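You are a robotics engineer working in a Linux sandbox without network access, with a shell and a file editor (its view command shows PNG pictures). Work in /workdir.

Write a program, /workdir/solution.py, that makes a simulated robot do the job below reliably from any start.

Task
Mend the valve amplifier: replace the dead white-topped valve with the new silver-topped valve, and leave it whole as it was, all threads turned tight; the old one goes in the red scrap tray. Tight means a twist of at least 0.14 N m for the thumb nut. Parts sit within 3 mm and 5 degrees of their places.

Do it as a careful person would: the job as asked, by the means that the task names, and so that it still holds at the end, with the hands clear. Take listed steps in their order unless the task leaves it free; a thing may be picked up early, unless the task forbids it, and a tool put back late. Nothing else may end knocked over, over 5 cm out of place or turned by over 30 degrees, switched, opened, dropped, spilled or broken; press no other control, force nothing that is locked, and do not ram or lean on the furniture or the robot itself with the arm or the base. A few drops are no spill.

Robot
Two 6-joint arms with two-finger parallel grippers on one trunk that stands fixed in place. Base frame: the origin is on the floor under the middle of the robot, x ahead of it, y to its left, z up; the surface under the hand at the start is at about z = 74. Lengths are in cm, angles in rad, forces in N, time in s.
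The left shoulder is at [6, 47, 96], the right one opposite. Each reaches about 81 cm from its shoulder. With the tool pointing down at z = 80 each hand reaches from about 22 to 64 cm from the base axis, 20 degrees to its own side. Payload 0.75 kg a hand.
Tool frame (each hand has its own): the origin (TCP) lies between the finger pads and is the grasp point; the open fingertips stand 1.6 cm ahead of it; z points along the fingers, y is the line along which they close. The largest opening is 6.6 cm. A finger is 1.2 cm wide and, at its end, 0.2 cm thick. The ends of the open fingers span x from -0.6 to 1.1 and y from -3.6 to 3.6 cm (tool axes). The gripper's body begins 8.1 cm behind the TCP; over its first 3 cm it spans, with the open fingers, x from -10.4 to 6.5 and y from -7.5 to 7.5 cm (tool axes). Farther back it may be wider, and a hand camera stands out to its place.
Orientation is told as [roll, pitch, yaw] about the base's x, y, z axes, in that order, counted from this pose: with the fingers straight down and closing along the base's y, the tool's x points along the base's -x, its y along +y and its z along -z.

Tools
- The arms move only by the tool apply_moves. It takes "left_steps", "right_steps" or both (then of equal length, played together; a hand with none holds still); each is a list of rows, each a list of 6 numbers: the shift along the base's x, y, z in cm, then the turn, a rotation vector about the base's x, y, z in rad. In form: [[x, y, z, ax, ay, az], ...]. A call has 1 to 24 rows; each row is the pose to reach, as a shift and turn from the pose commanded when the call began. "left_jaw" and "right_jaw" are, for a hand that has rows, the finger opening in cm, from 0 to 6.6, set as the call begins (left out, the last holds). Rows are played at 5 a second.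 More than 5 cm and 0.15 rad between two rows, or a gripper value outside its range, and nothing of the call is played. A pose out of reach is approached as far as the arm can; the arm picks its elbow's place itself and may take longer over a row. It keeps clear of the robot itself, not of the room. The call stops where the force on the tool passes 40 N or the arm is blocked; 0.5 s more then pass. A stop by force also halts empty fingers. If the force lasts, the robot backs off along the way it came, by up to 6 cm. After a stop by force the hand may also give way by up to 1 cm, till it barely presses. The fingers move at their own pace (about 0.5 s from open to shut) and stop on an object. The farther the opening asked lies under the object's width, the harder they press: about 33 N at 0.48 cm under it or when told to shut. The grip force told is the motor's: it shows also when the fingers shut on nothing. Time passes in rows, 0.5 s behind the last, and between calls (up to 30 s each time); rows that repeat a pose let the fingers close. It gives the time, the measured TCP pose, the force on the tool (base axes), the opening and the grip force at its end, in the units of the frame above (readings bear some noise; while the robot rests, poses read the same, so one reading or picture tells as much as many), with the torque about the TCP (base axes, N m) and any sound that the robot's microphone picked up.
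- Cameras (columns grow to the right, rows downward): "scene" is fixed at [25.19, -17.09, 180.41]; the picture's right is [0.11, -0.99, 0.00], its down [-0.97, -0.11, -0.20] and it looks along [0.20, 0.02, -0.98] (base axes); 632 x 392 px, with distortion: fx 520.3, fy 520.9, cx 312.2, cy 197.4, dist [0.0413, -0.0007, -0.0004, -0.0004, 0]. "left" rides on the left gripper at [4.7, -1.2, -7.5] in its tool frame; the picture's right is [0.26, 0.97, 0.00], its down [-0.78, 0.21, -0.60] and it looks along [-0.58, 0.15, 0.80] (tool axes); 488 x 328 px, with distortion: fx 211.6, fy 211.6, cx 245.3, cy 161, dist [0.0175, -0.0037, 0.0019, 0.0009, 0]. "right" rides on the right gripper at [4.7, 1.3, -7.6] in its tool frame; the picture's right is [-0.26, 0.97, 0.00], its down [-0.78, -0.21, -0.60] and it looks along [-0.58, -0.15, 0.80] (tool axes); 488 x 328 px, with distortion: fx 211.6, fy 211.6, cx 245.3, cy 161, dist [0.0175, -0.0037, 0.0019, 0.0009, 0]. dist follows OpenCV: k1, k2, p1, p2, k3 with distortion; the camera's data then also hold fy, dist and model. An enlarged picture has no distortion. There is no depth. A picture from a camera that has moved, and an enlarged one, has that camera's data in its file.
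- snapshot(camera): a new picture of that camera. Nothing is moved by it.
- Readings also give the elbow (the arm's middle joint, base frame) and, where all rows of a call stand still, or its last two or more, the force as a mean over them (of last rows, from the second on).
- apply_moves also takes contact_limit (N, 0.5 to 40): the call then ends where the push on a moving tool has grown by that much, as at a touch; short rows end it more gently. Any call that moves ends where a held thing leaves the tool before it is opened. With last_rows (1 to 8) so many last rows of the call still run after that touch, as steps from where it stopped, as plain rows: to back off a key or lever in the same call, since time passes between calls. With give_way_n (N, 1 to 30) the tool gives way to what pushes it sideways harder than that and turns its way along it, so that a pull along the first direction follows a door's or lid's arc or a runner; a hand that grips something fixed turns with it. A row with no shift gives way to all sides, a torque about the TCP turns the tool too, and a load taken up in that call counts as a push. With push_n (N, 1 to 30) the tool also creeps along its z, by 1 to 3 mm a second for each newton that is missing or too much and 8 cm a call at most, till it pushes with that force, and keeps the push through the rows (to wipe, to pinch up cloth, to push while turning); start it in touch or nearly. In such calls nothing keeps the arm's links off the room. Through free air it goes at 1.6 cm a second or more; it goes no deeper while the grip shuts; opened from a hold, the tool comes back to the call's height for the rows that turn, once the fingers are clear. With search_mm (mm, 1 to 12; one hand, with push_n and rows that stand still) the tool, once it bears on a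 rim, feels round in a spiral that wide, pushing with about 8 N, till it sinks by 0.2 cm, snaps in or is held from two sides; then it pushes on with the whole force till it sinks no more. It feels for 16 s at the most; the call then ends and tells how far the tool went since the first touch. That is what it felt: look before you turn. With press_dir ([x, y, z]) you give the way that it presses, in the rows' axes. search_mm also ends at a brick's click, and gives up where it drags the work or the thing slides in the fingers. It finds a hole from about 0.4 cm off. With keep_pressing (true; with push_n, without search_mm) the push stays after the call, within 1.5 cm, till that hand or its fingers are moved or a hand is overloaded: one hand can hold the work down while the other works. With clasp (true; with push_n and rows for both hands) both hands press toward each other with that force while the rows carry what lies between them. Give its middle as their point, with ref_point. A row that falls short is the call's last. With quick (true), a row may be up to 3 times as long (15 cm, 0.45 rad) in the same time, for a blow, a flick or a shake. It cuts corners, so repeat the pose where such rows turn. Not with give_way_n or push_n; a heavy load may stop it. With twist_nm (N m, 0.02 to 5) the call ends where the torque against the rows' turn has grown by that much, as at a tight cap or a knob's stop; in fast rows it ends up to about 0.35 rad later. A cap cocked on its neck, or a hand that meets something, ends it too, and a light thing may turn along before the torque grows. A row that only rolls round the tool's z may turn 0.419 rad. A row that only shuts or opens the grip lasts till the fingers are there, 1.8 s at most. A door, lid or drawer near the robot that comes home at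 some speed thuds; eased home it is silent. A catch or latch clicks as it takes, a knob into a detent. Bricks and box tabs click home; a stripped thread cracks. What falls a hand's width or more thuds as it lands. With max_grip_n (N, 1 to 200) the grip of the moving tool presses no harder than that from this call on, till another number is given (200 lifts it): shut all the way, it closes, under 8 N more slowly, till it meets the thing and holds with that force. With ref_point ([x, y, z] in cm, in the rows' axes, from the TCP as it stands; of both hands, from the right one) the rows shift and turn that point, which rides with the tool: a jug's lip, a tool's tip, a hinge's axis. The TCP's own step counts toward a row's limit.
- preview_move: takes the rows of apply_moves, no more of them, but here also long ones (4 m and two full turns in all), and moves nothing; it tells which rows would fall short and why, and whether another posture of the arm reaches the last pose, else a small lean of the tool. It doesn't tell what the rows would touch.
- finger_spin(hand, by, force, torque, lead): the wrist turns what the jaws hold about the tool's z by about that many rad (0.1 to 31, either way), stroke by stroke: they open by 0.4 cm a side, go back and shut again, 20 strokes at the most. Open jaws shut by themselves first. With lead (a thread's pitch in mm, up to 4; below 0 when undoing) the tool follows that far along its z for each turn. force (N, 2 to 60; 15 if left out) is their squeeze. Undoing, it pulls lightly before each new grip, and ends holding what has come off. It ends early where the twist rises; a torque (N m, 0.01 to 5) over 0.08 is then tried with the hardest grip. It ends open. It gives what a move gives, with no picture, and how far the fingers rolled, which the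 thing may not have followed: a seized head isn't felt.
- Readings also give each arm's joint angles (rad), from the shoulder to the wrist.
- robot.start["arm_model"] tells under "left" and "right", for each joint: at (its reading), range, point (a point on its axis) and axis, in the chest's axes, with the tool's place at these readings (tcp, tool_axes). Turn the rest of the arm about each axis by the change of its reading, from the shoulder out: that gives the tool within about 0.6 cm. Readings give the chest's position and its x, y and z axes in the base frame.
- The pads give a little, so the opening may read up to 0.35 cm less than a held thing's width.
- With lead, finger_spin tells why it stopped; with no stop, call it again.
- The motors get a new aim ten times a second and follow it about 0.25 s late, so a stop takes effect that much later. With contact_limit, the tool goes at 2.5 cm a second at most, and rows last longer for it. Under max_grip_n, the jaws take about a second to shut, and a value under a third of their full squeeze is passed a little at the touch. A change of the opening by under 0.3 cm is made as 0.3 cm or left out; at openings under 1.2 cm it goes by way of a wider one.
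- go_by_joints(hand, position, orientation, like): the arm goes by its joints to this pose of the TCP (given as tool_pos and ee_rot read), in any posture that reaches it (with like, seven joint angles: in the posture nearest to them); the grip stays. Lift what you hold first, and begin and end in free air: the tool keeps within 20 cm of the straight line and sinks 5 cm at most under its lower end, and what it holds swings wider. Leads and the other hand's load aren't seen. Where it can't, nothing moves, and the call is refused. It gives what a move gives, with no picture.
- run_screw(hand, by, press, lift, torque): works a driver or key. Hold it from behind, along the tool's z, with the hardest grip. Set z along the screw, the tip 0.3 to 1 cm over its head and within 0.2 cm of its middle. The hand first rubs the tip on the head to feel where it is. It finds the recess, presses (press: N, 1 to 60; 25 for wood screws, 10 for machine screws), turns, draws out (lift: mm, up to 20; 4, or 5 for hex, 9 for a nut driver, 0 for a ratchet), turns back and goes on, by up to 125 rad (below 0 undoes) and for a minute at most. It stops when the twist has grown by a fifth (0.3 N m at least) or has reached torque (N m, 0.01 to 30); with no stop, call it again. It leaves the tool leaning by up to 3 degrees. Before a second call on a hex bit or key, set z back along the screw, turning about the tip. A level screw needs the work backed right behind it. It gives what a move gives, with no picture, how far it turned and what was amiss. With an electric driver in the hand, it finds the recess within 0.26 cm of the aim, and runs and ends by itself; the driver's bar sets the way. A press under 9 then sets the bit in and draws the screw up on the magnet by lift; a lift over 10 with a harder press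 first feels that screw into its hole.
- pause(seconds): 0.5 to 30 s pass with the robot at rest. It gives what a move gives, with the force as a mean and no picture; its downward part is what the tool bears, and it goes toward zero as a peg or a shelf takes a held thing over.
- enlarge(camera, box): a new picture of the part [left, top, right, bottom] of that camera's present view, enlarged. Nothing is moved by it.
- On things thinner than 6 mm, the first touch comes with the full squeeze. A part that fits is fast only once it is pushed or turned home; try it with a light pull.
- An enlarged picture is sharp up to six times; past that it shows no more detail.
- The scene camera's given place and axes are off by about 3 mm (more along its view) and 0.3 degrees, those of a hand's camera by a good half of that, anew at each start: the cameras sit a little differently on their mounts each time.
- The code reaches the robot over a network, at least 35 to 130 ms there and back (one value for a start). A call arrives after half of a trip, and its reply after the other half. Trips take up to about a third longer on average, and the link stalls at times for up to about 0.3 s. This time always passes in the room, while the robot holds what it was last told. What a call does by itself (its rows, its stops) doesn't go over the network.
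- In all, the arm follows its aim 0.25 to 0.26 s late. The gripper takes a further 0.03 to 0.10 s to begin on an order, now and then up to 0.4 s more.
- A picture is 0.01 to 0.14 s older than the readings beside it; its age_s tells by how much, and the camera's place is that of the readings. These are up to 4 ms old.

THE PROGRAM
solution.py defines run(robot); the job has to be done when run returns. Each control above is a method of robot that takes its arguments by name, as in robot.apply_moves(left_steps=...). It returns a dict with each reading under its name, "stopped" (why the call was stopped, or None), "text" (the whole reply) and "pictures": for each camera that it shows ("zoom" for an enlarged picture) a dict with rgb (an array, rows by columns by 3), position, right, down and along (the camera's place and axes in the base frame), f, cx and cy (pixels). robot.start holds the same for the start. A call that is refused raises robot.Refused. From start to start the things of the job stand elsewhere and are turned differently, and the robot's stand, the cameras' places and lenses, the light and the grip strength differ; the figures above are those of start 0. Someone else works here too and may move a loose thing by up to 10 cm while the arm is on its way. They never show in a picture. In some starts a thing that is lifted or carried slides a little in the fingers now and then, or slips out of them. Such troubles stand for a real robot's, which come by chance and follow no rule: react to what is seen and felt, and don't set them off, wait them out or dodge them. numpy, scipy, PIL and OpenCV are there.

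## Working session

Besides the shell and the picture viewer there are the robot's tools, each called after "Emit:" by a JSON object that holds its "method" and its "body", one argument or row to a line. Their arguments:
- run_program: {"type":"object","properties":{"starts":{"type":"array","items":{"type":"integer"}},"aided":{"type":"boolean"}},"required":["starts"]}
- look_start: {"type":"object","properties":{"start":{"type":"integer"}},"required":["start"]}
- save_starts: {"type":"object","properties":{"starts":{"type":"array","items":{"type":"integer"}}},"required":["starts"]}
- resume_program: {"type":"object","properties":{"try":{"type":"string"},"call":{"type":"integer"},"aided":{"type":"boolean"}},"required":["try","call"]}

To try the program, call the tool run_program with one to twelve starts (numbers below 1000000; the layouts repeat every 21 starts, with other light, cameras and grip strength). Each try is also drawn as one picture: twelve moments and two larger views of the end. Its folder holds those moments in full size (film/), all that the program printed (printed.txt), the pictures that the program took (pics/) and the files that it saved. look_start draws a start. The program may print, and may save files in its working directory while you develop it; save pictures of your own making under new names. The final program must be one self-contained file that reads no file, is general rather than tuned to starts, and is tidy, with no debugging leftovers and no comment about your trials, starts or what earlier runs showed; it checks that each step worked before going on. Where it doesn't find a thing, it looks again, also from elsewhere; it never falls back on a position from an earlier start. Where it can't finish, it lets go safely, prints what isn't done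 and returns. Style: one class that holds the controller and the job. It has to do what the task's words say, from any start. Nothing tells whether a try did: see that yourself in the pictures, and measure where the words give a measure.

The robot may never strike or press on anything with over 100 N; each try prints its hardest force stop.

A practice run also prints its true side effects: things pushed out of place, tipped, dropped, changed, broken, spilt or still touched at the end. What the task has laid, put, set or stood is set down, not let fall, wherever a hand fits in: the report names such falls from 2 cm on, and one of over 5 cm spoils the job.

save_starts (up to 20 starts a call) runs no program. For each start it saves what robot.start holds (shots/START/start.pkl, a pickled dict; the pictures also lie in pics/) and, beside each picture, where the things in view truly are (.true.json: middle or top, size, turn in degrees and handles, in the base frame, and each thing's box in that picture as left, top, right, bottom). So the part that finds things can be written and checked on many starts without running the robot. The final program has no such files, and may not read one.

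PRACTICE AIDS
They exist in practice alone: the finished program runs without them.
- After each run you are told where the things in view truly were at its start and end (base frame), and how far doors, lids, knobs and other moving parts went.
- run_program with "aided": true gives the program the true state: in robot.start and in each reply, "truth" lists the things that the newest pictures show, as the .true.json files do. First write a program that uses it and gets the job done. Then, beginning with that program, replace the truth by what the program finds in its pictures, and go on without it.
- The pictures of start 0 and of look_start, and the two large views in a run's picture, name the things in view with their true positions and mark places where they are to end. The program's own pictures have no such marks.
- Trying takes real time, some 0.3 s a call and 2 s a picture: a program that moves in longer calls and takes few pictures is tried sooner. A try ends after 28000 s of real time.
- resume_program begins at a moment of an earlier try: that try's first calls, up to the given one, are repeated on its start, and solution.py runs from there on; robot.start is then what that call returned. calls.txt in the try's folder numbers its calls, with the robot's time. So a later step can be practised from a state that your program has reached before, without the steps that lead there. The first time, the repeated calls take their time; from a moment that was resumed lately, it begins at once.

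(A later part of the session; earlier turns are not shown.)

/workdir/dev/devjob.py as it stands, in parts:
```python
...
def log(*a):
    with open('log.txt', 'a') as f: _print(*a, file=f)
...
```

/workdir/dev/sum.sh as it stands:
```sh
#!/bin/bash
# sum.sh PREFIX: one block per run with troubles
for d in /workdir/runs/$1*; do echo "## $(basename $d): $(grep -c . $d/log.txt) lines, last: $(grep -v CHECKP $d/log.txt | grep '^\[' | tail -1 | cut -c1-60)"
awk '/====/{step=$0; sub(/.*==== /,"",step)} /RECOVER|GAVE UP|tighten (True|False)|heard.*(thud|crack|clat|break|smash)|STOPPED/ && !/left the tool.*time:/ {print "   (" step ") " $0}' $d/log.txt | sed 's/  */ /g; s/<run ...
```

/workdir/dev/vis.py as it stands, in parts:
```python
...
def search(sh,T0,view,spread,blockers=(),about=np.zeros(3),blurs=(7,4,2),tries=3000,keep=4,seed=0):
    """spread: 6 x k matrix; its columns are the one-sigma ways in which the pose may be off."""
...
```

Emit:
{"method": "run_program", "body": {
  "starts": [144,138,139,140,141,142,143,145,146,147,148,149]
}}

```text
start 144: the program ran to its end; ended at 1207 s after 979 calls; force stops 0; side effects: none; picture: runs/045_start144/film.png
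truly, at the start (base frame, cm): valve cage middle [45.7, -15.0, 82.6], turned -90.0 degrees; silver-topped valve middle [30.9, -18.3, 75.5], turned 175.0 degrees; thumb nut middle [45.7, -7.2, 88.2], turned -90.0 degrees; thumb nut middle [45.7, -22.8, 88.2], turned -90.0 degrees; dead white-topped valve middle [45.7, -17.4, 81.1], turned -90.0 degrees; amp scrap top [46.0, 8.2, 74.4], turned -90.0 degrees; amplifier chassis middle [47.9, -15.0, 81.3], turned -90.0 degrees; red scrap tray middle [46.0, 8.2, 75.4], turned -90.0 degrees
truly, at the end (base frame, cm): valve cage middle [45.1, -15.2, 82.6], turned -89.0 degrees; silver-topped valve middle [45.3, -17.5, 81.1], turned -91.0 degrees; thumb nut middle [45.1, -7.3, 88.2], turned 5.0 degrees; thumb nut middle [45.3, -22.9, 88.2], turned 1.0 degrees; dead white-topped valve middle [44.2, 7.6, 75.9], turned -180.0 degrees; amp scrap top [46.0, 8.2, 74.4], turned -90.0 degrees; cream coil middle [47.5, 54.0, 74.6], turned -86.0 degrees; amplifier chassis middle [47.5, -15.1, 81.3], turned -89.0 degrees

start 138: the program ran to its end; ended at 1295 s after 1006 calls; force stops 0; side effects: none; picture: runs/045_start138/film.png
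truly, at the start (base frame, cm): valve cage middle [45.7, -5.0, 82.6], turned -90.0 degrees; silver-topped valve middle [45.7, -2.6, 81.1], turned -90.0 degrees; silver-topped valve middle [32.3, 1.4, 75.5], turned -62.0 degrees; thumb nut middle [45.7, 2.8, 88.2], turned -90.0 degrees; thumb nut middle [45.7, -12.8, 88.2], turned -90.0 degrees; dead white-topped valve middle [45.7, -7.4, 81.1], turned -90.0 degrees; amp scrap top [46.0, 18.2, 74.4], turned -90.0 degrees; amplifier chassis middle [48.0, -5.0, 81.3], turned -90.0 degrees; red scrap tray middle [46.0, 18.2, 75.4], turned -90.0 degrees; amplifier leaflet middle [72.7, -2.4, 87.3], turned -74.0 degrees
truly, at the end (base frame, cm): valve cage middle [45.3, -5.2, 82.6], turned -91.0 degrees; silver-topped valve middle [45.2, -7.6, 81.1], turned -48.0 degrees; thumb nut middle [45.5, 2.6, 88.2], turned 10.0 degrees; dead white-topped valve middle [45.8, 18.2, 75.9], turned -179.0 degrees; amp scrap top [46.0, 18.2, 74.4], turned -90.0 degrees; pickup cover middle [51.5, 51.5, 74.9], turned -90.0 degrees; red scrap tray middle [46.0, 18.2, 75.4], turned -90.0 degrees; cream coil middle [47.5, 64.0, 74.6], turned -86.0 degrees
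Trouble: the right arm was stopped (stopped in row 16 (right hand): the held thing left the tool; the commanded pose is now the measured one).

start 139: the program ran to its end; ended at 1114 s after 868 calls; force stops 0; side effects: none; picture: runs/045_start139/film.png
truly, at the start (base frame, cm): valve cage middle [45.7, -15.0, 82.6], turned -90.0 degrees; silver-topped valve middle [45.7, -12.6, 81.1], turned -90.0 degrees; silver-topped valve middle [53.3, -35.6, 75.5], turned -55.0 degrees; thumb nut middle [45.7, -7.2, 88.2], turned -90.0 degrees; thumb nut middle [45.7, -22.8, 88.2], turned -90.0 degrees; dead white-topped valve middle [45.7, -17.4, 81.1], turned -90.0 degrees; amp scrap top [46.0, 8.2, 74.4], turned -90.0 degrees; red scrap tray middle [46.0, 8.2, 75.4], turned -90.0 degrees; amplifier chassis middle [47.9, -15.0, 81.3], turned -90.0 degrees
truly, at the end (base frame, cm): valve cage middle [45.5, -15.0, 82.6], turned -91.0 degrees; silver-topped valve middle [45.6, -12.7, 81.1], turned -90.0 degrees; thumb nut middle [45.6, -7.3, 88.2], turned 0.0 degrees; thumb nut middle [45.5, -22.9, 88.2], turned -47.0 degrees; dead white-topped valve middle [45.8, 7.7, 75.9], turned -179.0 degrees; amp scrap top [46.0, 8.2, 74.4], turned -90.0 degrees; pickup cover middle [51.5, 41.5, 74.9], turned -90.0 degrees; cream coil middle [47.5, 54.0, 74.6], turned -86.0 degrees; black coil middle [54.0, 54.0, 74.6], turned -93.0 degrees; amplifier chassis middle [47.8, -15.1, 81.3], turned -90.0 degrees

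start 140: the program ran to its end; ended at 1181 s after 954 calls; force stops 0; side effects: none; picture: runs/045_start140/film.png
truly, at the start (base frame, cm): valve cage middle [45.7, -5.0, 82.6], turned -90.0 degrees; silver-topped valve middle [45.7, -2.6, 81.1], turned -90.0 degrees; silver-topped valve middle [57.2, -26.1, 75.5], turned -81.0 degrees; thumb nut middle [45.7, 2.8, 88.2], turned -90.0 degrees; thumb nut middle [45.7, -12.8, 88.2], turned -90.0 degrees; dead white-topped valve middle [45.7, -7.4, 81.1], turned -90.0 degrees; amp scrap top [46.0, 18.2, 74.4], turned -90.0 degrees; red scrap tray middle [46.0, 18.2, 75.4], turned -90.0 degrees; amplifier chassis middle [47.9, -5.0, 81.3], turned -90.0 degrees
truly, at the end (base frame, cm): valve cage middle [45.6, -5.2, 82.6], turned -90.0 degrees; silver-topped valve middle [45.6, -2.7, 81.1], turned -90.0 degrees; silver-topped valve middle [45.6, -7.5, 81.1], turned -1.0 degrees; thumb nut middle [45.7, 2.7, 88.2], turned -12.0 degrees; thumb nut middle [45.6, -12.9, 88.2], turned -15.0 degrees; dead white-topped valve middle [45.4, 18.9, 75.9], turned -178.0 degrees; amp scrap top [46.0, 18.2, 74.4], turned -90.0 degrees; pickup cover middle [51.5, 51.5, 74.9], turned -90.0 degrees; red scrap tray middle [46.0, 18.2, 75.4], turned -90.0 degrees; cream coil middle [47.5, 64.0, 74.6], turned -86.0 degrees

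start 141: the program ran to its end; ended at 1342 s after 1019 calls; force stops 0; side effects: none; picture: runs/045_start141/film.png
truly, at the start (base frame, cm): valve cage middle [50.7, -15.0, 82.6], turned -90.0 degrees; silver-topped valve middle [50.7, -12.6, 81.1], turned -90.0 degrees; silver-topped valve middle [56.6, -41.4, 75.5], turned -109.0 degrees; thumb nut middle [50.7, -7.2, 88.2], turned -90.0 degrees; thumb nut middle [50.7, -22.8, 88.2], turned -90.0 degrees; dead white-topped valve middle [50.7, -17.4, 81.1], turned -90.0 degrees; amp scrap top [51.0, 8.2, 74.4], turned -90.0 degrees; red scrap tray middle [51.0, 8.2, 75.4], turned -90.0 degrees; amplifier chassis middle [53.0, -15.0, 81.3], turned -90.0 degrees
truly, at the end (base frame, cm): valve cage middle [50.5, -15.0, 82.6], turned -89.0 degrees; silver-topped valve middle [50.5, -17.4, 81.1], turned -2.0 degrees; thumb nut middle [50.4, -7.2, 88.2], turned 78.0 degrees; thumb nut middle [50.5, -22.8, 88.2], turned -2.0 degrees; dead white-topped valve middle [50.6, 6.1, 75.9], turned -178.0 degrees; amp scrap top [51.0, 7.8, 74.4], turned -89.0 degrees; cream coil middle [52.5, 54.0, 74.6], turned -86.0 degrees; pickup cover middle [56.5, 41.5, 74.9], turned -90.0 degrees

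start 142: the program ran to its end; ended at 1268 s after 970 calls; force stops 0; side effects: none; picture: runs/045_start142/film.png
truly, at the start (base frame, cm): valve cage middle [45.7, -5.0, 82.6], turned -90.0 degrees; silver-topped valve middle [45.7, -2.6, 81.1], turned -90.0 degrees; silver-topped valve middle [37.1, -33.7, 75.5], turned -41.0 degrees; thumb nut middle [45.7, 2.8, 88.2], turned -90.0 degrees; thumb nut middle [45.7, -12.8, 88.2], turned -90.0 degrees; dead white-topped valve middle [45.7, -7.4, 81.1], turned -90.0 degrees; amp scrap top [46.0, 18.2, 74.4], turned -90.0 degrees; red scrap tray middle [46.0, 18.2, 75.4], turned -90.0 degrees; amplifier chassis middle [47.9, -5.0, 81.3], turned -90.0 degrees
truly, at the end (base frame, cm): valve cage middle [45.7, -5.1, 82.6], turned -90.0 degrees; silver-topped valve middle [45.7, -2.6, 81.1], turned -90.0 degrees; thumb nut middle [45.7, 2.8, 88.2], turned 109.0 degrees; thumb nut middle [45.7, -12.8, 88.2], turned 1.0 degrees; dead white-topped valve middle [45.7, 18.5, 75.9], turned -179.0 degrees; amp scrap top [46.0, 18.2, 74.4], turned -90.0 degrees; red scrap tray middle [46.0, 18.2, 75.4], turned -90.0 degrees; cream coil middle [47.5, 64.0, 74.6], turned -86.0 degrees

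start 143: the program ran to its end; ended at 1147 s after 872 calls; force stops 0; side effects: none; picture: runs/045_start143/film.png
truly, at the start (base frame, cm): valve retainer middle [45.7, -15.0, 85.1], turned -90.0 degrees; valve cage middle [45.7, -15.0, 82.6], turned -90.0 degrees; silver-topped valve middle [45.7, -12.6, 81.1], turned -90.0 degrees; silver-topped valve middle [54.9, -38.3, 75.5], turned 155.0 degrees; thumb nut middle [45.7, -7.2, 88.2], turned -90.0 degrees; thumb nut middle [45.7, -22.8, 88.2], turned -90.0 degrees; dead white-topped valve middle [45.7, -17.4, 81.1], turned -90.0 degrees; amp scrap top [46.0, 8.2, 74.4], turned -90.0 degrees; red scrap tray middle [46.0, 8.2, 75.4], turned -90.0 degrees; amplifier chassis middle [47.9, -15.0, 81.3], turned -90.0 degrees; amplifier leaflet middle [71.8, -2.6, 87.3], turned -75.0 degrees
truly, at the end (base frame, cm): valve retainer middle [45.5, -15.1, 85.1], turned -90.0 degrees; valve cage middle [45.4, -15.2, 82.6], turned -90.0 degrees; silver-topped valve middle [45.5, -12.7, 81.1], turned -90.0 degrees; silver-topped valve middle [45.5, -17.5, 81.1], turned -1.0 degrees; thumb nut middle [45.5, -7.3, 88.2], turned -1.0 degrees; thumb nut middle [45.5, -22.9, 88.2], turned -5.0 degrees; dead white-topped valve middle [45.9, 7.9, 75.9], turned -178.0 degrees; amp scrap top [46.0, 8.2, 74.4], turned -90.0 degrees; cream coil middle [47.5, 54.0, 74.6], turned -86.0 degrees; amplifier chassis middle [47.7, -15.1, 81.3], turned -90.0 degrees

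start 145: the program ran to its end; ended at 1213 s after 963 calls; force stops 0; side effects: none; picture: runs/045_start145/film.png
truly, at the start (base frame, cm): valve cage middle [50.7, -15.0, 82.6], turned -90.0 degrees; silver-topped valve middle [50.7, -12.6, 81.1], turned -90.0 degrees; silver-topped valve middle [35.5, -33.9, 75.5], turned 104.0 degrees; thumb nut middle [50.7, -7.2, 88.2], turned -90.0 degrees; thumb nut middle [50.7, -22.8, 88.2], turned -90.0 degrees; dead white-topped valve middle [50.7, -17.4, 81.1], turned -90.0 degrees; amp scrap top [51.0, 8.2, 74.4], turned -90.0 degrees; red scrap tray middle [51.0, 8.2, 75.4], turned -90.0 degrees; amplifier chassis middle [53.0, -15.0, 81.3], turned -90.0 degrees
truly, at the end (base frame, cm): valve cage middle [50.5, -15.0, 82.6], turned -91.0 degrees; silver-topped valve middle [50.4, -17.5, 81.1], turned -2.0 degrees; thumb nut middle [50.6, -7.3, 88.2], turned 29.0 degrees; thumb nut middle [50.3, -22.9, 88.2], turned -8.0 degrees; dead white-topped valve middle [51.3, 7.1, 75.9], turned -178.0 degrees; amp scrap top [51.0, 8.2, 74.4], turned -90.0 degrees; pickup cover middle [56.5, 41.5, 74.9], turned -90.0 degrees

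start 146: the program ran to its end; ended at 1223 s after 981 calls; force stops 0; side effects: none; picture: runs/045_start146/film.png
truly, at the start (base frame, cm): valve cage middle [45.7, -5.0, 82.6], turned -90.0 degrees; silver-topped valve middle [45.7, -2.6, 81.1], turned -90.0 degrees; silver-topped valve middle [35.2, 2.1, 75.5], turned -29.0 degrees; thumb nut middle [45.7, 2.8, 88.2], turned -90.0 degrees; thumb nut middle [45.7, -12.8, 88.2], turned -90.0 degrees; dead white-topped valve middle [45.7, -7.4, 81.1], turned -90.0 degrees; amp scrap top [46.0, 18.2, 74.4], turned -90.0 degrees; amplifier chassis middle [47.9, -5.0, 81.3], turned -90.0 degrees; red scrap tray middle [46.0, 18.2, 75.4], turned -90.0 degrees; amplifier leaflet middle [70.5, -11.7, 87.3], turned -95.0 degrees
truly, at the end (base frame, cm): valve cage middle [45.6, -5.0, 82.6], turned -90.0 degrees; silver-topped valve middle [45.6, -2.6, 81.1], turned -90.0 degrees; silver-topped valve middle [45.6, -7.4, 81.1], turned -47.0 degrees; thumb nut middle [45.6, 2.8, 88.2], turned 113.0 degrees; thumb nut middle [45.6, -12.8, 88.2], turned 1.0 degrees; dead white-topped valve middle [45.8, 18.3, 75.9], turned -176.0 degrees; amp scrap top [46.2, 18.2, 74.4], turned -90.0 degrees; pickup cover middle [51.5, 51.5, 74.9], turned -90.0 degrees; red scrap tray middle [46.2, 18.2, 75.4], turned -90.0 degrees; cream coil middle [47.5, 64.0, 74.6], turned -86.0 degrees

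start 147: the program ran to its end; ended at 1193 s after 988 calls; force stops 0; side effects: none; picture: runs/045_start147/film.png
truly, at the start (base frame, cm): valve cage middle [45.7, -15.0, 82.6], turned -90.0 degrees; silver-topped valve middle [46.0, -29.9, 75.5], turned 88.0 degrees; thumb nut middle [45.7, -7.2, 88.2], turned -90.0 degrees; thumb nut middle [45.7, -22.8, 88.2], turned -90.0 degrees; dead white-topped valve middle [45.7, -17.4, 81.1], turned -90.0 degrees; amp scrap top [46.0, 8.2, 74.4], turned -90.0 degrees; red scrap tray middle [46.0, 8.2, 75.4], turned -90.0 degrees; amplifier chassis middle [48.0, -15.0, 81.3], turned -90.0 degrees; amplifier leaflet middle [77.7, -27.2, 87.3], turned -90.0 degrees
truly, at the end (base frame, cm): valve cage middle [45.3, -15.1, 82.6], turned -89.0 degrees; silver-topped valve middle [45.5, -17.5, 81.1], turned -136.0 degrees; thumb nut middle [45.4, -7.3, 88.2], turned 4.0 degrees; thumb nut middle [45.6, -22.9, 88.2], turned 0.0 degrees; dead white-topped valve middle [45.8, 7.8, 75.9], turned -179.0 degrees; amp scrap top [46.0, 8.2, 74.4], turned -90.0 degrees; pickup cover middle [51.5, 41.5, 74.9], turned -90.0 degrees; cream coil middle [47.5, 54.0, 74.6], turned -86.0 degrees; black coil middle [54.0, 54.0, 74.6], turned -93.0 degrees; amplifier chassis middle [47.7, -15.0, 81.3], turned -89.0 degrees

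start 148: the program ran to its end; ended at 1156 s after 901 calls; force stops 0; side effects: none; picture: runs/045_start148/film.png
truly, at the start (base frame, cm): valve cage middle [45.7, -10.0, 82.6], turned -90.0 degrees; silver-topped valve middle [45.7, -7.6, 81.1], turned -90.0 degrees; silver-topped valve middle [33.6, -22.6, 75.5], turned -119.0 degrees; thumb nut middle [45.7, -2.2, 88.2], turned -90.0 degrees; thumb nut middle [45.7, -17.8, 88.2], turned -90.0 degrees; dead white-topped valve middle [45.7, -12.4, 81.1], turned -90.0 degrees; amp scrap top [46.0, 13.2, 74.4], turned -90.0 degrees; red scrap tray middle [46.0, 13.2, 75.4], turned -90.0 degrees; amplifier chassis middle [48.0, -10.0, 81.3], turned -90.0 degrees
truly, at the end (base frame, cm): valve cage middle [45.5, -10.1, 82.6], turned -91.0 degrees; silver-topped valve middle [45.5, -12.5, 81.1], turned -2.0 degrees; thumb nut middle [45.5, -2.3, 88.2], turned 14.0 degrees; thumb nut middle [45.5, -17.9, 88.2], turned -7.0 degrees; dead white-topped valve middle [43.8, 14.5, 75.9], turned -179.0 degrees; amp scrap top [46.0, 13.2, 74.4], turned -90.0 degrees; pickup cover middle [51.5, 46.5, 74.9], turned -90.0 degrees; cream coil middle [47.5, 59.0, 74.6], turned -86.0 degrees; black coil middle [54.0, 59.0, 74.6], turned -93.0 degrees; red scrap tray middle [46.0, 13.2, 75.4], turned -90.0 degrees
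Trouble: the right valve is not where it was.

start 149: the program ran to its end; ended at 1257 s after 990 calls; force stops 0; side effects: none; picture: runs/045_start149/film.png
truly, at the start (base frame, cm): valve cage middle [45.7, -5.0, 82.6], turned -90.0 degrees; silver-topped valve middle [45.7, -2.6, 81.1], turned -90.0 degrees; silver-topped valve middle [35.0, -31.5, 75.5], turned 102.0 degrees; thumb nut middle [45.7, 2.8, 88.2], turned -90.0 degrees; thumb nut middle [45.7, -12.8, 88.2], turned -90.0 degrees; dead white-topped valve middle [45.7, -7.4, 81.1], turned -90.0 degrees; amp scrap top [46.0, 18.2, 74.4], turned -90.0 degrees; red scrap tray middle [46.0, 18.2, 75.4], turned -90.0 degrees; amplifier chassis middle [47.9, -5.0, 81.3], turned -90.0 degrees
truly, at the end (base frame, cm): valve cage middle [45.5, -5.1, 82.6], turned -90.0 degrees; silver-topped valve middle [45.6, -2.6, 81.1], turned -90.0 degrees; thumb nut middle [45.6, 2.8, 88.2], turned 138.0 degrees; thumb nut middle [45.6, -12.8, 88.2], turned -6.0 degrees; dead white-topped valve middle [45.5, 18.9, 75.9], turned -178.0 degrees; amp scrap top [46.0, 18.2, 74.4], turned -90.0 degrees; pickup cover middle [51.5, 51.5, 74.9], turned -90.0 degrees; red scrap tray middle [46.0, 18.2, 75.4], turned -90.0 degrees; cream coil middle [47.5, 64.0, 74.6], turned -86.0 degrees
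```

```bash
cd /workdir; dev/sum.sh 045 200 10
```

```text
## 045_start138: 455 lines, last: [1295s c1006] END
 (15 tighten the right nut) [1053s c829] RECOVER the right ( 16 (right hand): the held thing left the tool
 (15 tighten the right nut) [1118s c879] tighten True [0.02 0.05 0.12 0.13 0.21 0.26 0.24 0.29] 2.07 32.2
 (16 tighten the left nut) [1288s c1002] tighten True [0.04 0.04 0.03 0.03 0.05 0.04 0.04 0.03 0.05 0.07 0.08 0.1 0.18 0.16 0.23 0.28] 2.07 31.9
## 045_start139: 422 lines, last: [1114s c868] END
 (15 tighten the right nut) [956s c747] tighten True [0.11 0.01 0.01 0.01 0.13 0.1 0.11 0.06 0.08 0.02 0.08 0. 0.07 0.09 0.1 0.21 0.14 0.17 0.25 0.18 0.24] 2.08 32.8
 (16 tighten the left nut) [1107s c864] tighten True [0.02 0.06 0.05 0.01 0. 0.09 0.07 0.04 0.07 0.03 0.09 0.02 0.05 0.14 0.17 0.18 0.25 0.23 0.31] 2.08 32.6
## 045_start140: 452 lines, last: [1181s c954] END
 (15 tighten the right nut) [1009s c824] tighten True [ 0.01 0.03 0.01 -0.01 0. -0.02 0.04 0.06 0.03 0.03 0.03 0.02 0.02 -0.01 0.02 0. 0.11 0.31 0.3 ] 2.07 33.4
 (16 tighten the left nut) [1174s c950] tighten True [ 0.04 -0.01 0.03 0.02 0.02 0.05 0.04 0.02 0. 0.06 0.07 0.06 0.11 0.11 0.1 0.19 0.21 0.19 0.2 ] 2.07 33.4
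## 045_start141: 452 lines, last: [1342s c1019] END
 (15 tighten the right nut) [1118s c849] tighten True [ 0.07 0.02 0.02 0.02 0. 0.03 0.08 -0.02 -0.02 0.02 0.03 0.02 0.09 0.16 0.15 0.23 0.26 0.28] 2.09 33.5
 (16 tighten the left nut) [1312s c994] tighten False [ 0.02 0.05 0.03 0.03 0.04 0.04 -0.01 0.04 0.09 0.03 0.04 0.05 0.05 0.02 0.04 0.02 0. -0.01 0.02 0.05 0.04 0.04 0.04] 2.09 32.9
 (16 tighten the left nut) [1335s c1015] tighten True [ 0.06 0.08 0.03 0.02 -0.01 0.03 -0.01 0.04 0. 0.09 0.12 0.14 0.23 0.26] 2.06 33.5
## 045_start142: 452 lines, last: [1268s c970] END
 (15 tighten the right nut) [1084s c838] tighten True [ 0. 0.01 0.02 0.05 0.01 0.07 -0.01 0.02 0.07 0.01 0. 0.03 0.08 0.16 0.21 0.25 0.23 0.29] 2.07 32.7
 (16 tighten the left nut) [1261s c966] tighten True [0.05 0.05 0.01 0.03 0.06 0.06 0.03 0.04 0.03 0.04 0.06 0.1 0.16 0.18 0.2 0.27] 2.07 32.4
## 045_start143: 419 lines, last: [1147s c872] END
 (15 tighten the right nut) [976s c739] tighten True [ 0.01 -0.02 0.06 0.04 0.03 0.02 0.01 0.04 0.09 0.03 0.08 0.06 0.06 0.11 0.29 0.27] 2.09 33.2
 (16 tighten the left nut) [1141s c868] tighten True [0.04 0.05 0.06 0.08 0.06 0.07 0.03 0.04 0.11 0.06 0.03 0.03 0.06 0.11 0.16 0.2 0.14 0.23 0.18 0.19] 2.11 33.4
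## 045_start144: 456 lines, last: [1207s c979] END
 (15 tighten the right nut) [1002s c809] tighten True [-0.02 -0.02 0.04 0.05 0.05 0.05 0.06 0.04 0.03 -0.01 0.05 -0.01 -0.03 0.04 0.13 0.19 0.32] 2.08 32.8
 (16 tighten the left nut) [1175s c957] tighten False [ 0.05 0.05 0.05 0.02 0.03 0.04 0.09 0.06 0.06 0.04 0.01 0.04 0. 0.04 -0.04 -0.07 0.03 0.03 0.05 0.04 0.03 0.05 0.13] 2.08 33.2
 (16 tighten the left nut) [1194s c974] tighten True [0.19 0.23 0.28] 2.07 33.1
## 045_start145: 445 lines, last: [1213s c963] END
 (15 tighten the right nut) [1036s c833] tighten True [0.06 0.05 0.01 0.09 0.06 0.1 0.09 0.05 0.04 0.03 0.04 0. 0.07 0.09 0.28 0.26] 2.07 32.1
 (16 tighten the left nut) [1207s c959] tighten True [-0.01 0.06 0.08 0.04 0.06 0.05 0.04 0.06 0.06 0.06 -0.04 0.04 0.14 0.24 0.23] 2.07 33.0
## 045_start146: 456 lines, last: [1223s c981] END
 (15 tighten the right nut) [1058s c856] tighten True [ 0.05 -0.03 0.05 0.06 0.07 0.04 0.06 0.04 0.09 0.05 0.03 0.04 0.11 0.08 0.11 0.15 0.12 0.2 0.28 0.24] 2.08 33.4
 (16 tighten the left nut) [1217s c977] tighten True [0.05 0.06 0.06 0.07 0.07 0.06 0.15 0.08 0.12 0.04 0.08 0.08 0.09 0.1 0.21 0.18 0.22 0.24 0.19] 2.08 33.0
## 045_start147: 466 lines, last: [1193s c988] END
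 (15 tighten the right nut) [1020s c848] tighten True [ 0.04 0.04 0.02 0.02 0.01 0.03 -0.02 0.13 0.12 0.1 0.09 0.02 0.03 0.01 0.05 0.13 0.2 0.23 0.26 0.24] 2.1 33.2
 (16 tighten the left nut) [1187s c984] tighten True [0.05 0.03 0.02 0.03 0.06 0.02 0.04 0.03 0.01 0.02 0.02 0.06 0.07 0.15 0.2 0.22 0.23 0.3 ] 2.06 33.0
## 045_start148: 427 lines, last: [1156s c901] END
 (9 take the dead valve out) [589s c429] RECOVER the right valve is not where it was
 (15 tighten the right nut) [973s c763] tighten True [0.11 0.09 0.08 0.11 0.02 0.11 0.08 0.05 0.11 0.08 0.07 0.03 0.01 0.09 0.09 0.12 0.26 0.27] 2.05 32.6
 (16 tighten the left nut) [1149s c897] tighten True [0.02 0.03 0.03 0.07 0.06 0.04 0.01 0.04 0.03 0.02 0.08 0.13 0.16 0.23 0.21 0.25 0.27] 2.07 33.3
## 045_start149: 429 lines, last: [1257s c990] END
 (15 tighten the right nut) [1044s c827] tighten True [ 0.01 0.02 0.07 0.08 0.09 0.09 0.07 0.04 0.07 0.04 0.03 0.04 0.01 -0.02 0.05 0.15 0.17 0.24 0.24 0.22 0.3 ] 2.07 33.2
 (16 tighten the left nut) [1222s c957] tighten False [0.04 0.03 0.02 0.04 0.08 0.09 0.04 0.02 0.06 0.03 0.06 0.07 0.02 0.03 0.02 0.01 0.09 0.03 0. 0.04 0.04 0.05 0.02] 2.07 33.1
 (16 tighten the left nut) [1250s c986] tighten True [-0.01 0.06 0.04 0.06 0.04 0.09 0.08 0.04 0.07 0.04 0.06 0.11 0.13 0.14 0.21 0.17 0.21 0.2 ] 2.07 33.0
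```

View /workdir/runs/045_start138/film.png

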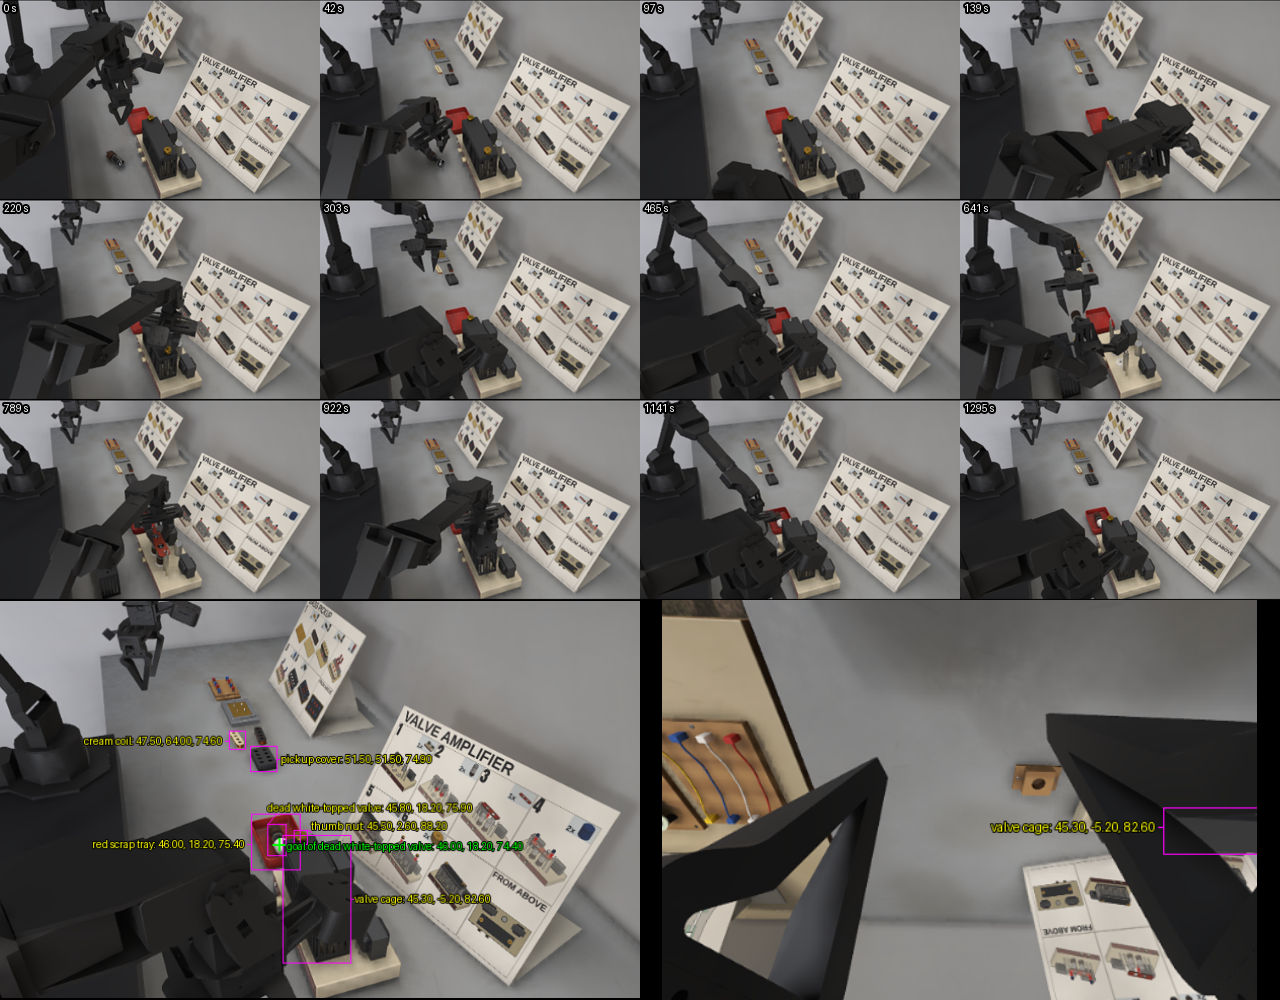

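```bash
cd /workdir; sed -n '/==== 15/,/==== 16/p' runs/045_start138/log.txt | cut -c1-190 | head -75; echo; sed -n '/==== 9/,/==== 10/p' runs/045_start148/log.txt | cut -c1-190
```

```text
[942s c748] ==== 15 tighten the right nut
[942s c748] plan right nut 0.49 0.4s right [ 0.63  0.45  2.08  0.01  0.63 -0.19] -> [ 0.  -7.8 13.5] [ 0.71  0.67  1.11  0.01  1.38 -0.11]
  v130 locate r 0.81 n58 far 1.2 [-0.17  0.07  0.03] [ 0.1  0.1 -0. ] 
  v131 spot right nut 0.62 n71 [-11.38 -20.95   0.07] by [-0.06  0.07  0.07] [0.1 0.  0. ] 
  trim [0.14 0.06 0.68] -> [0.26 0.18 0.65] [ 0.6 -0.8  0.2] 1 calls
  settled [-0.09 -0.   -0.07] [-3.3 -2.1  2.3]
[956s c758] grasp right nut 2.07 [5.9 4.3 0.6]
  v132 locate r 0.82 n330 far 3.1 [ 0.03  0.11 -0.09] [-0.7 -0.4 -0.1] 
  v133 inspect right nut 0.66 n104 [ 0.15 -0.   -0.03] [-0.   0.8  0. ] 
  v134 locate r 0.84 n296 far 0.2 [ 0.01 -0.02 -0.  ] [-0. -0.  0.] 
  v135 inspect right nut 0.69 n104 [ 0.15 -0.01 -0.02] [-0.   0.6  0. ] 
  trim [-0.03 -0.11  0.6 ] -> [0.12 0.05 0.35] [ 0.3 -0.7 -0. ] 7 calls
  settled [ 0.05  0.05 -0.65] [-0.6 -1.9  2.5]
  v136 locate r 0.90 n234 far 0.3 [-0.02  0.    0.02] [-0.1 -0.1 -0.1] 
  v136 inspect right nut 0.64 n45 [ 0.16 -0.01  0.03] [-0.   0.3  0. ] 
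[982s c782] height right nut seen 0.47 joints [0.05 0.05 0.5 ] force [-0.6 -1.9  2.5]
[992s c786] stroke -2.82 3.33 -0.44 [ 7.7  4.2 -9.4] tips 1.38 -> 1.49
  trim [ 1.39 -1.29  0.56] -> [0.04 0.03 0.24] [ 0.4 -0.2  0.1] 7 calls
  settled [0.04 0.03 0.24] [-2.2 -2.2  2.6]
[1006s c797] stroke 2.87 2.04 0.0 [ 0.4 -0.2 -2.5] tips 1.14 -> 1.10
[1012s c800] stroke -2.88 3.33 0.04 [ 2.2  1.4 -1.3] tips 2.10 -> 1.93
  trim [-0.28 -0.27  0.52] -> [0.12 0.04 0.54] [ 0.7 -0.6 -0.1] 1 calls
  settled [ 0.25  0.07 -0.05] [-12.5  -9.6  -2.4]
[1020s c806] stroke 2.87 1.95 0.02 [ 0.   0.7 -2.7] tips 0.79 -> 0.78
[1026s c809] stroke -2.88 3.36 0.04 [ 2.8  1.9 -1. ] tips 1.79 -> 1.64
  trim [-0.13 -0.22  0.45] -> [0.01 0.04 0.38] [-0.2 -0.2  0. ] 6 calls
  settled [-0.17 -0.06  0.38] [-4.8 -4.4  2.1]
[1038s c820] stroke 2.87 2.07 0.08 [-2.7 -2.8 -4.5] tips 1.19 -> 1.14
[1044s c823] stroke -2.88 3.27 0.03 [ 0.  -0.3 -2.7] tips 1.96 -> 1.78
  trim [-0.   -0.11  0.49] -> [0.01 0.01 0.49] [ 0.3  0.1 -0.3] 1 calls
  settled [0.15 0.12 0.22] [-6.5 -6.2  0.5]
     STOPPED: stopped in row 16 (right hand): the held thing left the tool; the commanded pose is now the measured one ['time: 1053.3', "right joints allow a turn about the tool's z of: [0.1
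[1053s c829] RECOVER <run_path>.Trouble: the right arm was stopped (stopped in row 16 (right hand): the held thing left the tool; the commanded pose is now the measured one)
  v137 locate r 0.68 n436 far 1.9 [0.58 0.16 0.07] [-0.2 -0.2  1.5] 
  v138 spot right nut 0.55 n71 [ 0.   -7.79 13.72] by [0.   0.01 0.03] [ 0.1 -0.1 -0. ] 
  trim [0.02 0.17 0.45] -> [0.06 0.06 0.64] [ 0.1  0.1 -0.1] 5 calls
  settled [-0.08 -0.02  0.01] [-3.7 -1.8  2.9]
[1083s c849] stroke 2.87 2.1 0.02 [-1.1 -2.2  0.1] tips 0.77 -> 0.69
[1089s c852] stroke -2.87 3.3 -0.01 [ 0.4  0.6 -2. ] tips 1.57 -> 1.67
  trim [0.12 0.01 0.66] -> [-0.01  0.07  0.6 ] [-0.  -0.2  0.1] 2 calls
  settled [ 0.03 -0.09 -0.3 ] [-4.3 -4.4  1.2]
[1098s c859] stroke 2.87 2.07 0.06 [ 3.7  4.1 -0.7] tips 0.37 -> 0.32
[1104s c862] stroke -2.87 3.27 0.0 [3.5 2.6 1.1] tips 1.26 -> 1.26
  trim [0.14 0.1  0.75] -> [0.13 0.1  0.81] [ 0.5 -0.4 -0.1] 4 calls
  settled [-0.19 -0.19 -0.49] [-3.1 -2.8  2.1]
[1118s c879] tighten True [0.02 0.05 0.12 0.13 0.21 0.26 0.24 0.29] 2.07 32.2
[1121s c881] CHECKPOINT 16
[1121s c881] ==== 16 tighten the left nut

[537s c386] ==== 9 take the dead valve out
[537s c386] plan right valve 0.18 0.3s right [ 0.72  0.71  1.26  0.03  1.12 -0.77] -> [-11.36  13.47  19.41] [ 0.74  0.54  2.04  2.31  1.12 -1.07]
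  v54 locate r 0.66 n633 far 1.2 [ 0.03  0.07 -0.01] [-0.2 -0.2 -0. ] 
  v55 spot right valve 0.57 n82 [-0.04 -2.37  4.23] by [-0.04  0.03  0.03] [-0.3  0.   0. ] 
  trim [0.01 0.01 0.54] -> [ 0.02 -0.11  0.27] [-0.2  0.2  0.3] 6 calls
  settled [ 0.11 -0.09  0.17] [-2.3 -1.5  3.8]
[549s c399] grasp right valve 2.71 [-7.4 -5.5  0.1]
     heard: pop call 400
  v56 locate r 0.65 n8 far 0.3 [0.03 0.01 0.07] [ 0.1 -0.1 -0. ] BAD
  v56 inspect right valve 0.80 n68 [ 0.08  0.   -0.26] [ 0.1 -0.3  0. ] 
  v57 locate l 0.79 n542 far 1.1 [ 0.12  0.09 -0.21] [-0.5  0.3  0.6] 
  v58 spot right valve 0.65 n94 [-11.58  13.52  19.18] by [-0.21  0.25 -0.1 ] [-1.5  0.1  0.3] 
  trim [ 0.04 -0.02  0.57] -> [ 0.04 -0.02  0.57] [ 0.   0.  -0.1] 0 calls
  settled [-0.01  0.04 -0.12] [-1.4  1.4  2.9]
[569s c412] grasp right valve 2.78 [ 6.  -8.3  1.4]
[577s c415] plan right valve 0.49 0.0s left  -> [ 0.47 26.47  2.22] [ 0.61  0.75  1.46  0.19  0.85 -1.16]
  v59 locate l 0.71 n152 far 1.3 [ 0.14 -0.11 -0.19] [-0.3  0.2 -0.1] 
  v59 inspect right valve 0.71 n84 [ 0.03 -0.    0.07] [-0.   0.6 -0.1] 
  v60 recognise scrap tray 0.87 [ 0.57 24.02 -0.06] [0. 0. 1.] n64 2.2s
  v60 tint 0.60 of 119
[578s c418] plan right valve 0.43 0.1s left  -> [ 0.58 26.87  2.22] [ 0.61  0.74  1.48  0.2   0.84 -1.18]
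  v61 locate l 0.77 n107 far 1.5 [ 0.18 -0.25 -0.14] [-0.2 -0.3 -0.5] 
  v61 inspect right valve 0.68 n85 [ 0.04 -0.    0.06] [-0.   0.7 -0.1] 
[587s c425] release right valve off [-0.   -0.   -0.39] force [-8.   4.1  3.5]
  v62 locate l 0.73 n152 far 1.2 [-0.16  0.08  0.07] [0.1 0.4 0.4] 
  v63 spot right valve 0.29 n95 [-0.54 27.71  2.28] by [-0.68  0.51  0.06] [-0.3 -0.  -9.6] BAD
[589s c429] RECOVER <run_path>.Trouble: the right valve is not where it was
  v64 locate l 0.74 n176 far 0.6 [ 0.07  0.04 -0.03] [ 0.   0.2 -0.1] 
  v65 recognise valve 0.69 [-1.72 27.18  1.7 ] [ 0.03 -1.    0.01] n103 1.6s
  v65 tint 0.45 of 121
[593s c433] CHECKPOINT 10
[593s c433] ==== 10 plug the new valve in
```

```bash
cd /workdir; python3 dev/calls.py 045_start138 779 831 right | cut -c1-210; cat dev/calls.py
```

```text
779 a 1 None [ 0.696  0.658  1.105  0.028  1.408 -2.887] [45.47, -13.24, 90.42] [-6.1, -4.6, 1.2] 2.07 31.8 0.06 
780 a 1 None [ 0.696  0.667  1.1    0.028  1.408 -2.887] [45.53, -13.23, 90.11] [-8.6, -6.4, -0.8] 2.07 32.2 0.01 
781 a 1 None [ 0.696  0.672  1.096  0.028  1.408 -2.887] [45.57, -13.19, 89.9] [-0.6, -1.9, 2.5] 2.07 31.9 0.0 
783 a 15 None [0.696 0.674 1.096 0.026 1.408 2.876] [45.64, -13.26, 89.84] [-1.9, -2.8, 2.6] 2.07 32.4 -0.04 
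784 a 2 3.3 [0.696 0.674 1.107 0.026 1.401 2.88 ] [45.53, -13.35, 89.51] [12.3, 9.8, -1.2] 3.27 0.1 -0.01 
785 a 2 None [0.696 0.656 1.107 0.026 1.419 2.88 ] [45.36, -13.49, 90.52] [0.7, 0.3, -5.7] 3.27 0.0 0.0 
786 a 16 None [ 0.665  0.654  1.107  0.016  1.389 -2.824] [46.91, -14.48, 90.53] [7.7, 4.2, -9.4] 3.33 2.0 -0.44 
787 a 5 None [ 0.667  0.649  1.117  0.012  1.379 -2.798] [46.88, -14.48, 90.53] [27.0, 17.2, -6.1] 3.3 0.4 -0.18 
788 a 3 None [ 0.705  0.63   1.103  0.019  1.428 -2.822] [45.15, -13.22, 91.91] [-0.1, 0.1, -5.0] 3.27 0.1 0.0 
789 a 3 None [ 0.7    0.646  1.117  0.021  1.4   -2.827] [45.4, -13.29, 90.71] [2.2, 2.8, 4.4] 3.27 0.1 0.08 
790 a 1 None [ 0.698  0.648  1.119  0.017  1.384 -2.827] [45.66, -13.22, 90.5] [2.7, 3.6, 3.8] 3.27 0.1 -0.04 
791 a 1 None [ 0.698  0.648  1.124  0.021  1.384 -2.824] [45.52, -13.22, 90.37] [1.2, 1.3, 1.8] 3.27 0.1 0.01 
792 a 1 None [ 0.698  0.648  1.124  0.024  1.386 -2.826] [45.46, -13.2, 90.37] [-3.3, -3.2, 1.2] 3.27 0.0 -0.01 
793 a 1 None [ 0.698  0.649  1.124  0.028  1.375 -2.829] [45.56, -13.05, 90.27] [-1.5, -2.7, 2.2] 3.27 0.2 0.03 
794 a 1 None [ 0.698  0.651  1.124  0.023  1.379 -2.826] [45.59, -13.2, 90.25] [-3.7, -2.6, 0.1] 3.27 0.0 -0.06 
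795 a 1 None [ 0.698  0.651  1.124  0.023  1.379 -2.826] [45.59, -13.21, 90.21] [-2.2, -2.2, 2.6] 3.27 0.1 -0.05 
796 a 2 0 [ 0.7    0.651  1.124  0.024  1.379 -2.827] [45.55, -13.15, 90.21] [6.0, 4.5, 0.2] 2.04 32.3 -0.01 
797 a 16 None [0.705 0.644 1.138 0.023 1.363 2.869] [45.36, -12.95, 90.14] [0.4, -0.2, -2.5] 2.04 31.7 0.0 
798 a 2 3.3 [0.702 0.644 1.138 0.023 1.37  2.88 ] [45.33, -13.17, 90.16] [-0.9, -0.4, -2.2] 3.33 0.0 -0.01 
799 a 2 None [0.702 0.625 1.138 0.023 1.386 2.882] [45.19, -13.32, 91.13] [3.3, 4.0, -5.2] 3.33 0.1 0.0 
800 a 16 None [ 0.702  0.623  1.147  0.023  1.382 -2.876] [45.07, -13.38, 91.02] [2.2, 1.4, -1.3] 3.33 0.1 0.04 
801 a 2 None [ 0.7    0.642  1.133  0.017  1.391 -2.876] [45.26, -13.5, 90.39] [-12.6, -9.8, -2.4] 3.33 0.0 -0.01 
802 a 1 None [ 0.698  0.644  1.129  0.021  1.372 -2.875] [45.67, -13.21, 90.4] [-10.3, -7.7, -0.1] 3.33 0.1 0.01 
803 a 1 None [ 0.698  0.646  1.126  0.021  1.367 -2.875] [45.79, -13.12, 90.38] [-6.1, -4.5, 1.9] 3.33 0.0 0.04 
804 a 1 None [ 0.696  0.658  1.124  0.023  1.368 -2.875] [45.73, -13.14, 89.86] [-12.5, -9.6, -2.4] 3.33 0.1 0.01 
805 a 2 0 [ 0.698  0.656  1.127  0.024  1.363 -2.875] [45.7, -13.05, 89.85] [12.4, 11.5, 1.5] 1.98 31.7 -0.05 
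806 a 16 None [0.705 0.649 1.14  0.023 1.349 2.869] [45.49, -12.79, 89.81] [0.0, 0.7, -2.7] 1.95 31.8 0.02 
807 a 2 3.3 [0.698 0.649 1.14  0.023 1.356 2.876] [45.65, -13.21, 89.83] [2.9, 1.3, -0.4] 3.36 0.0 0.02 
808 a 2 None [0.696 0.632 1.136 0.023 1.377 2.876] [45.46, -13.34, 90.82] [0.3, -0.1, -7.0] 3.36 0.0 -0.02 
809 a 16 None [ 0.696  0.632  1.141  0.024  1.377 -2.878] [45.37, -13.44, 90.72] [2.8, 1.9, -1.0] 3.36 0.1 0.04 
810 a 1 None [ 0.698  0.648  1.126  0.019  1.391 -2.878] [45.45, -13.47, 90.31] [-12.3, -10.3, -2.2] 3.36 0.0 -0.02 
811 a 1 None [ 0.698  0.656  1.112  0.026  1.381 -2.875] [45.72, -12.98, 90.32] [-0.8, -0.6, 1.2] 3.36 0.0 0.04 
812 a 1 None [ 0.702  0.656  1.112  0.019  1.389 -2.873] [45.57, -13.09, 90.32] [1.9, 1.0, 0.1] 3.36 0.0 -0.01 
813 a 1 None [ 0.702  0.656  1.112  0.019  1.393 -2.871] [45.53, -13.17, 90.32] [4.3, 2.7, 1.9] 3.36 0.0 -0.06 
814 a 1 None [ 0.702  0.656  1.112  0.009  1.393 -2.871] [45.63, -13.3, 90.31] [2.2, 2.0, 2.1] 3.36 0.1 -0.01 
815 a 1 None [ 0.702  0.656  1.112  0.009  1.391 -2.873] [45.66, -13.29, 90.3] [1.6, 0.5, 1.2] 3.36 0.1 0.05 
816 a 1 None [ 0.702  0.656  1.114  0.014  1.391 -2.873] [45.57, -13.22, 90.26] [5.9, 4.7, 2.1] 3.36 0.0 0.04 
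817 a 1 None [ 0.702  0.656  1.114  0.016  1.4   -2.873] [45.42, -13.31, 90.23] [-9.9, -8.5, -1.3] 3.36 0.0 -0.01 
818 a 1 None [ 0.702  0.656  1.114  0.016  1.4   -2.873] [45.41, -13.31, 90.22] [-4.8, -4.4, 2.1] 3.36 0.2 0.02 
819 a 2 0 [ 0.703  0.654  1.117  0.017  1.396 -2.875] [45.34, -13.2, 90.21] [13.1, 12.2, 2.5] 2.07 32.1 0.04 
820 a 16 None [0.705 0.651 1.124 0.017 1.389 2.871] [45.22, -13.13, 90.17] [-2.7, -2.8, -4.5] 2.07 32.3 0.08 
821 a 2 3.3 [0.705 0.653 1.124 0.017 1.395 2.873] [45.19, -13.18, 90.18] [-7.7, -6.4, -1.4] 3.27 0.1 0.01 
822 a 2 None [0.705 0.641 1.114 0.017 1.422 2.873] [45.0, -13.32, 91.06] [1.3, 1.7, -4.4] 3.27 0.1 0.01 
823 a 16 None [ 0.705  0.639  1.124  0.017  1.417 -2.875] [44.89, -13.43, 90.88] [0.0, -0.3, -2.7] 3.27 0.1 0.03 
824 a 3 None [ 0.698  0.653  1.117  0.019  1.393 -2.871] [45.5, -13.3, 90.31] [-5.4, -3.7, 1.7] 3.27 0.0 0.0 
825 a 1 None [ 0.698  0.653  1.117  0.023  1.389 -2.871] [45.53, -13.22, 90.32] [-7.9, -6.9, 0.5] 3.27 0.1 0.02 
826 a 1 None [ 0.698  0.653  1.117  0.023  1.379 -2.871] [45.68, -13.09, 90.31] [3.1, 3.3, 4.5] 3.27 0.0 0.01 
827 a 1 None [ 0.698  0.658  1.117  0.023  1.379 -2.871] [45.66, -13.1, 90.02] [-6.5, -6.2, 0.5] 3.27 0.1 0.0 
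828 a 2 0 [ 0.698  0.654  1.124  0.023  1.372 -2.871] [45.65, -13.1, 90.01] [13.4, 11.2, 1.7] 1.98 31.5 0.01 
829 a 16 None [0.723 0.648 1.124 0.033 1.374 2.873] [44.71, -12.01, 90.4] [-8.1, -7.1, -1.8] 0.0 24.7 0.03 
830 a 2 1.2 [0.724 0.648 1.112 0.035 1.375 2.873] [44.81, -11.75, 90.72] [4.7, 4.6, -3.8] 1.2 0.0 0.0 
831 g 0 None [0.723 0.648 1.114 0.035 1.372 2.873] [44.91, -11.75, 90.76] [7.9, 6.6, 1.6] 1.2 0.0 -0.01 
import pickle,sys,numpy as np
np.set_printoptions(precision=3,suppress=True,linewidth=200)
run,a,b,h=sys.argv[1],int(sys.argv[2]),int(sys.argv[3]),sys.argv[4]
f=open(f'/workdir/runs/{run}/log.pkl','rb')
while True:
    try: n,name,k,r=pickle.load(f)
    except Exception: break
    if a<=n<=b and name in('apply_moves','go_by_joints'): print(n,name[0],len(k.get(h+'_steps',[])),k.get(h+'_jaw'),np.delete(r[h+'_joint angles'],2),r[h+'_tool_pos'],r[h+'_contact_force'],r[h+'_grip_width'],r[h+'_gripper_force'],r[h+'_torque'][2],r.get('heard') or '')
```

```bash
cd /workdir; cat > /tmp/s1.py <<'EOF'
import re, glob, numpy as np, sys
np.set_printoptions(precision=2, suppress=True, linewidth=200)
for pre in sys.argv[1:]:
    rows = []
    for f in sorted(glob.glob(f'/workdir/runs/{pre}_*/log.txt')):
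        step = None
        for l in open(f):
            m = re.search(r'==== (\d+)', l)
            if m: step = int(m[1])
            m = re.search(r'c(\d+)\] stroke (\S+) (\S+) (\S+) \[(.*)\] tips (\S+) -> (\S+)', l)
            if m: rows.append((int(f.split('start')[1].split('/')[0]), int(m[1]), step, float(m[3]), float(m[4]), float(m[6]), float(m[7])))
    a = np.array(rows); shut = a[:, 3] < 2.6; P = [0, 1, 5, 25, 50, 75, 95, 99, 100]
    print(pre, len(a))
    print(' shut width', np.percentile(a[shut, 3], P))
    print(' shut tips ', np.percentile(a[shut, 5], P))
    print(' open tips ', np.percentile(a[~shut, 5:7].min(1), P))
    print(' open torque', np.percentile(abs(a[~shut, 4]), P))
    print(a[(shut & (a[:, 3] < 2.02)) | (~shut & (abs(a[:, 4]) > .13))])
EOF
python3 /tmp/s1.py 044 045
```

```text
044 574
 shut width [2.   2.04 2.06 2.07 2.08 2.08 2.11 2.11 2.12]
 shut tips  [0.07 0.16 0.45 0.64 0.79 0.91 1.07 1.13 1.2 ]
 open tips  [0.15 0.32 0.41 0.61 0.75 0.88 1.01 1.07 1.09]
 open torque [0.   0.   0.   0.01 0.02 0.03 0.05 0.06 0.08]
[[120.   772.    16.     2.     0.04   0.91   0.97]]
045 627
 shut width [1.95 2.03 2.05 2.07 2.07 2.09 2.11 2.11 2.12]
 shut tips  [0.05 0.1  0.21 0.46 0.68 0.87 1.11 1.26 1.39]
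 open tips  [0.44 0.7  1.06 1.38 1.62 1.85 2.15 2.41 2.94]
 open torque [0.   0.   0.   0.01 0.02 0.03 0.06 0.07 0.44]
[[138.   786.    15.     3.33  -0.44   1.38   1.49]
 [138.   806.    15.     1.95   0.02   0.79   0.78]
 [144.   960.    16.     3.25  -0.24   1.09   1.14]]
```

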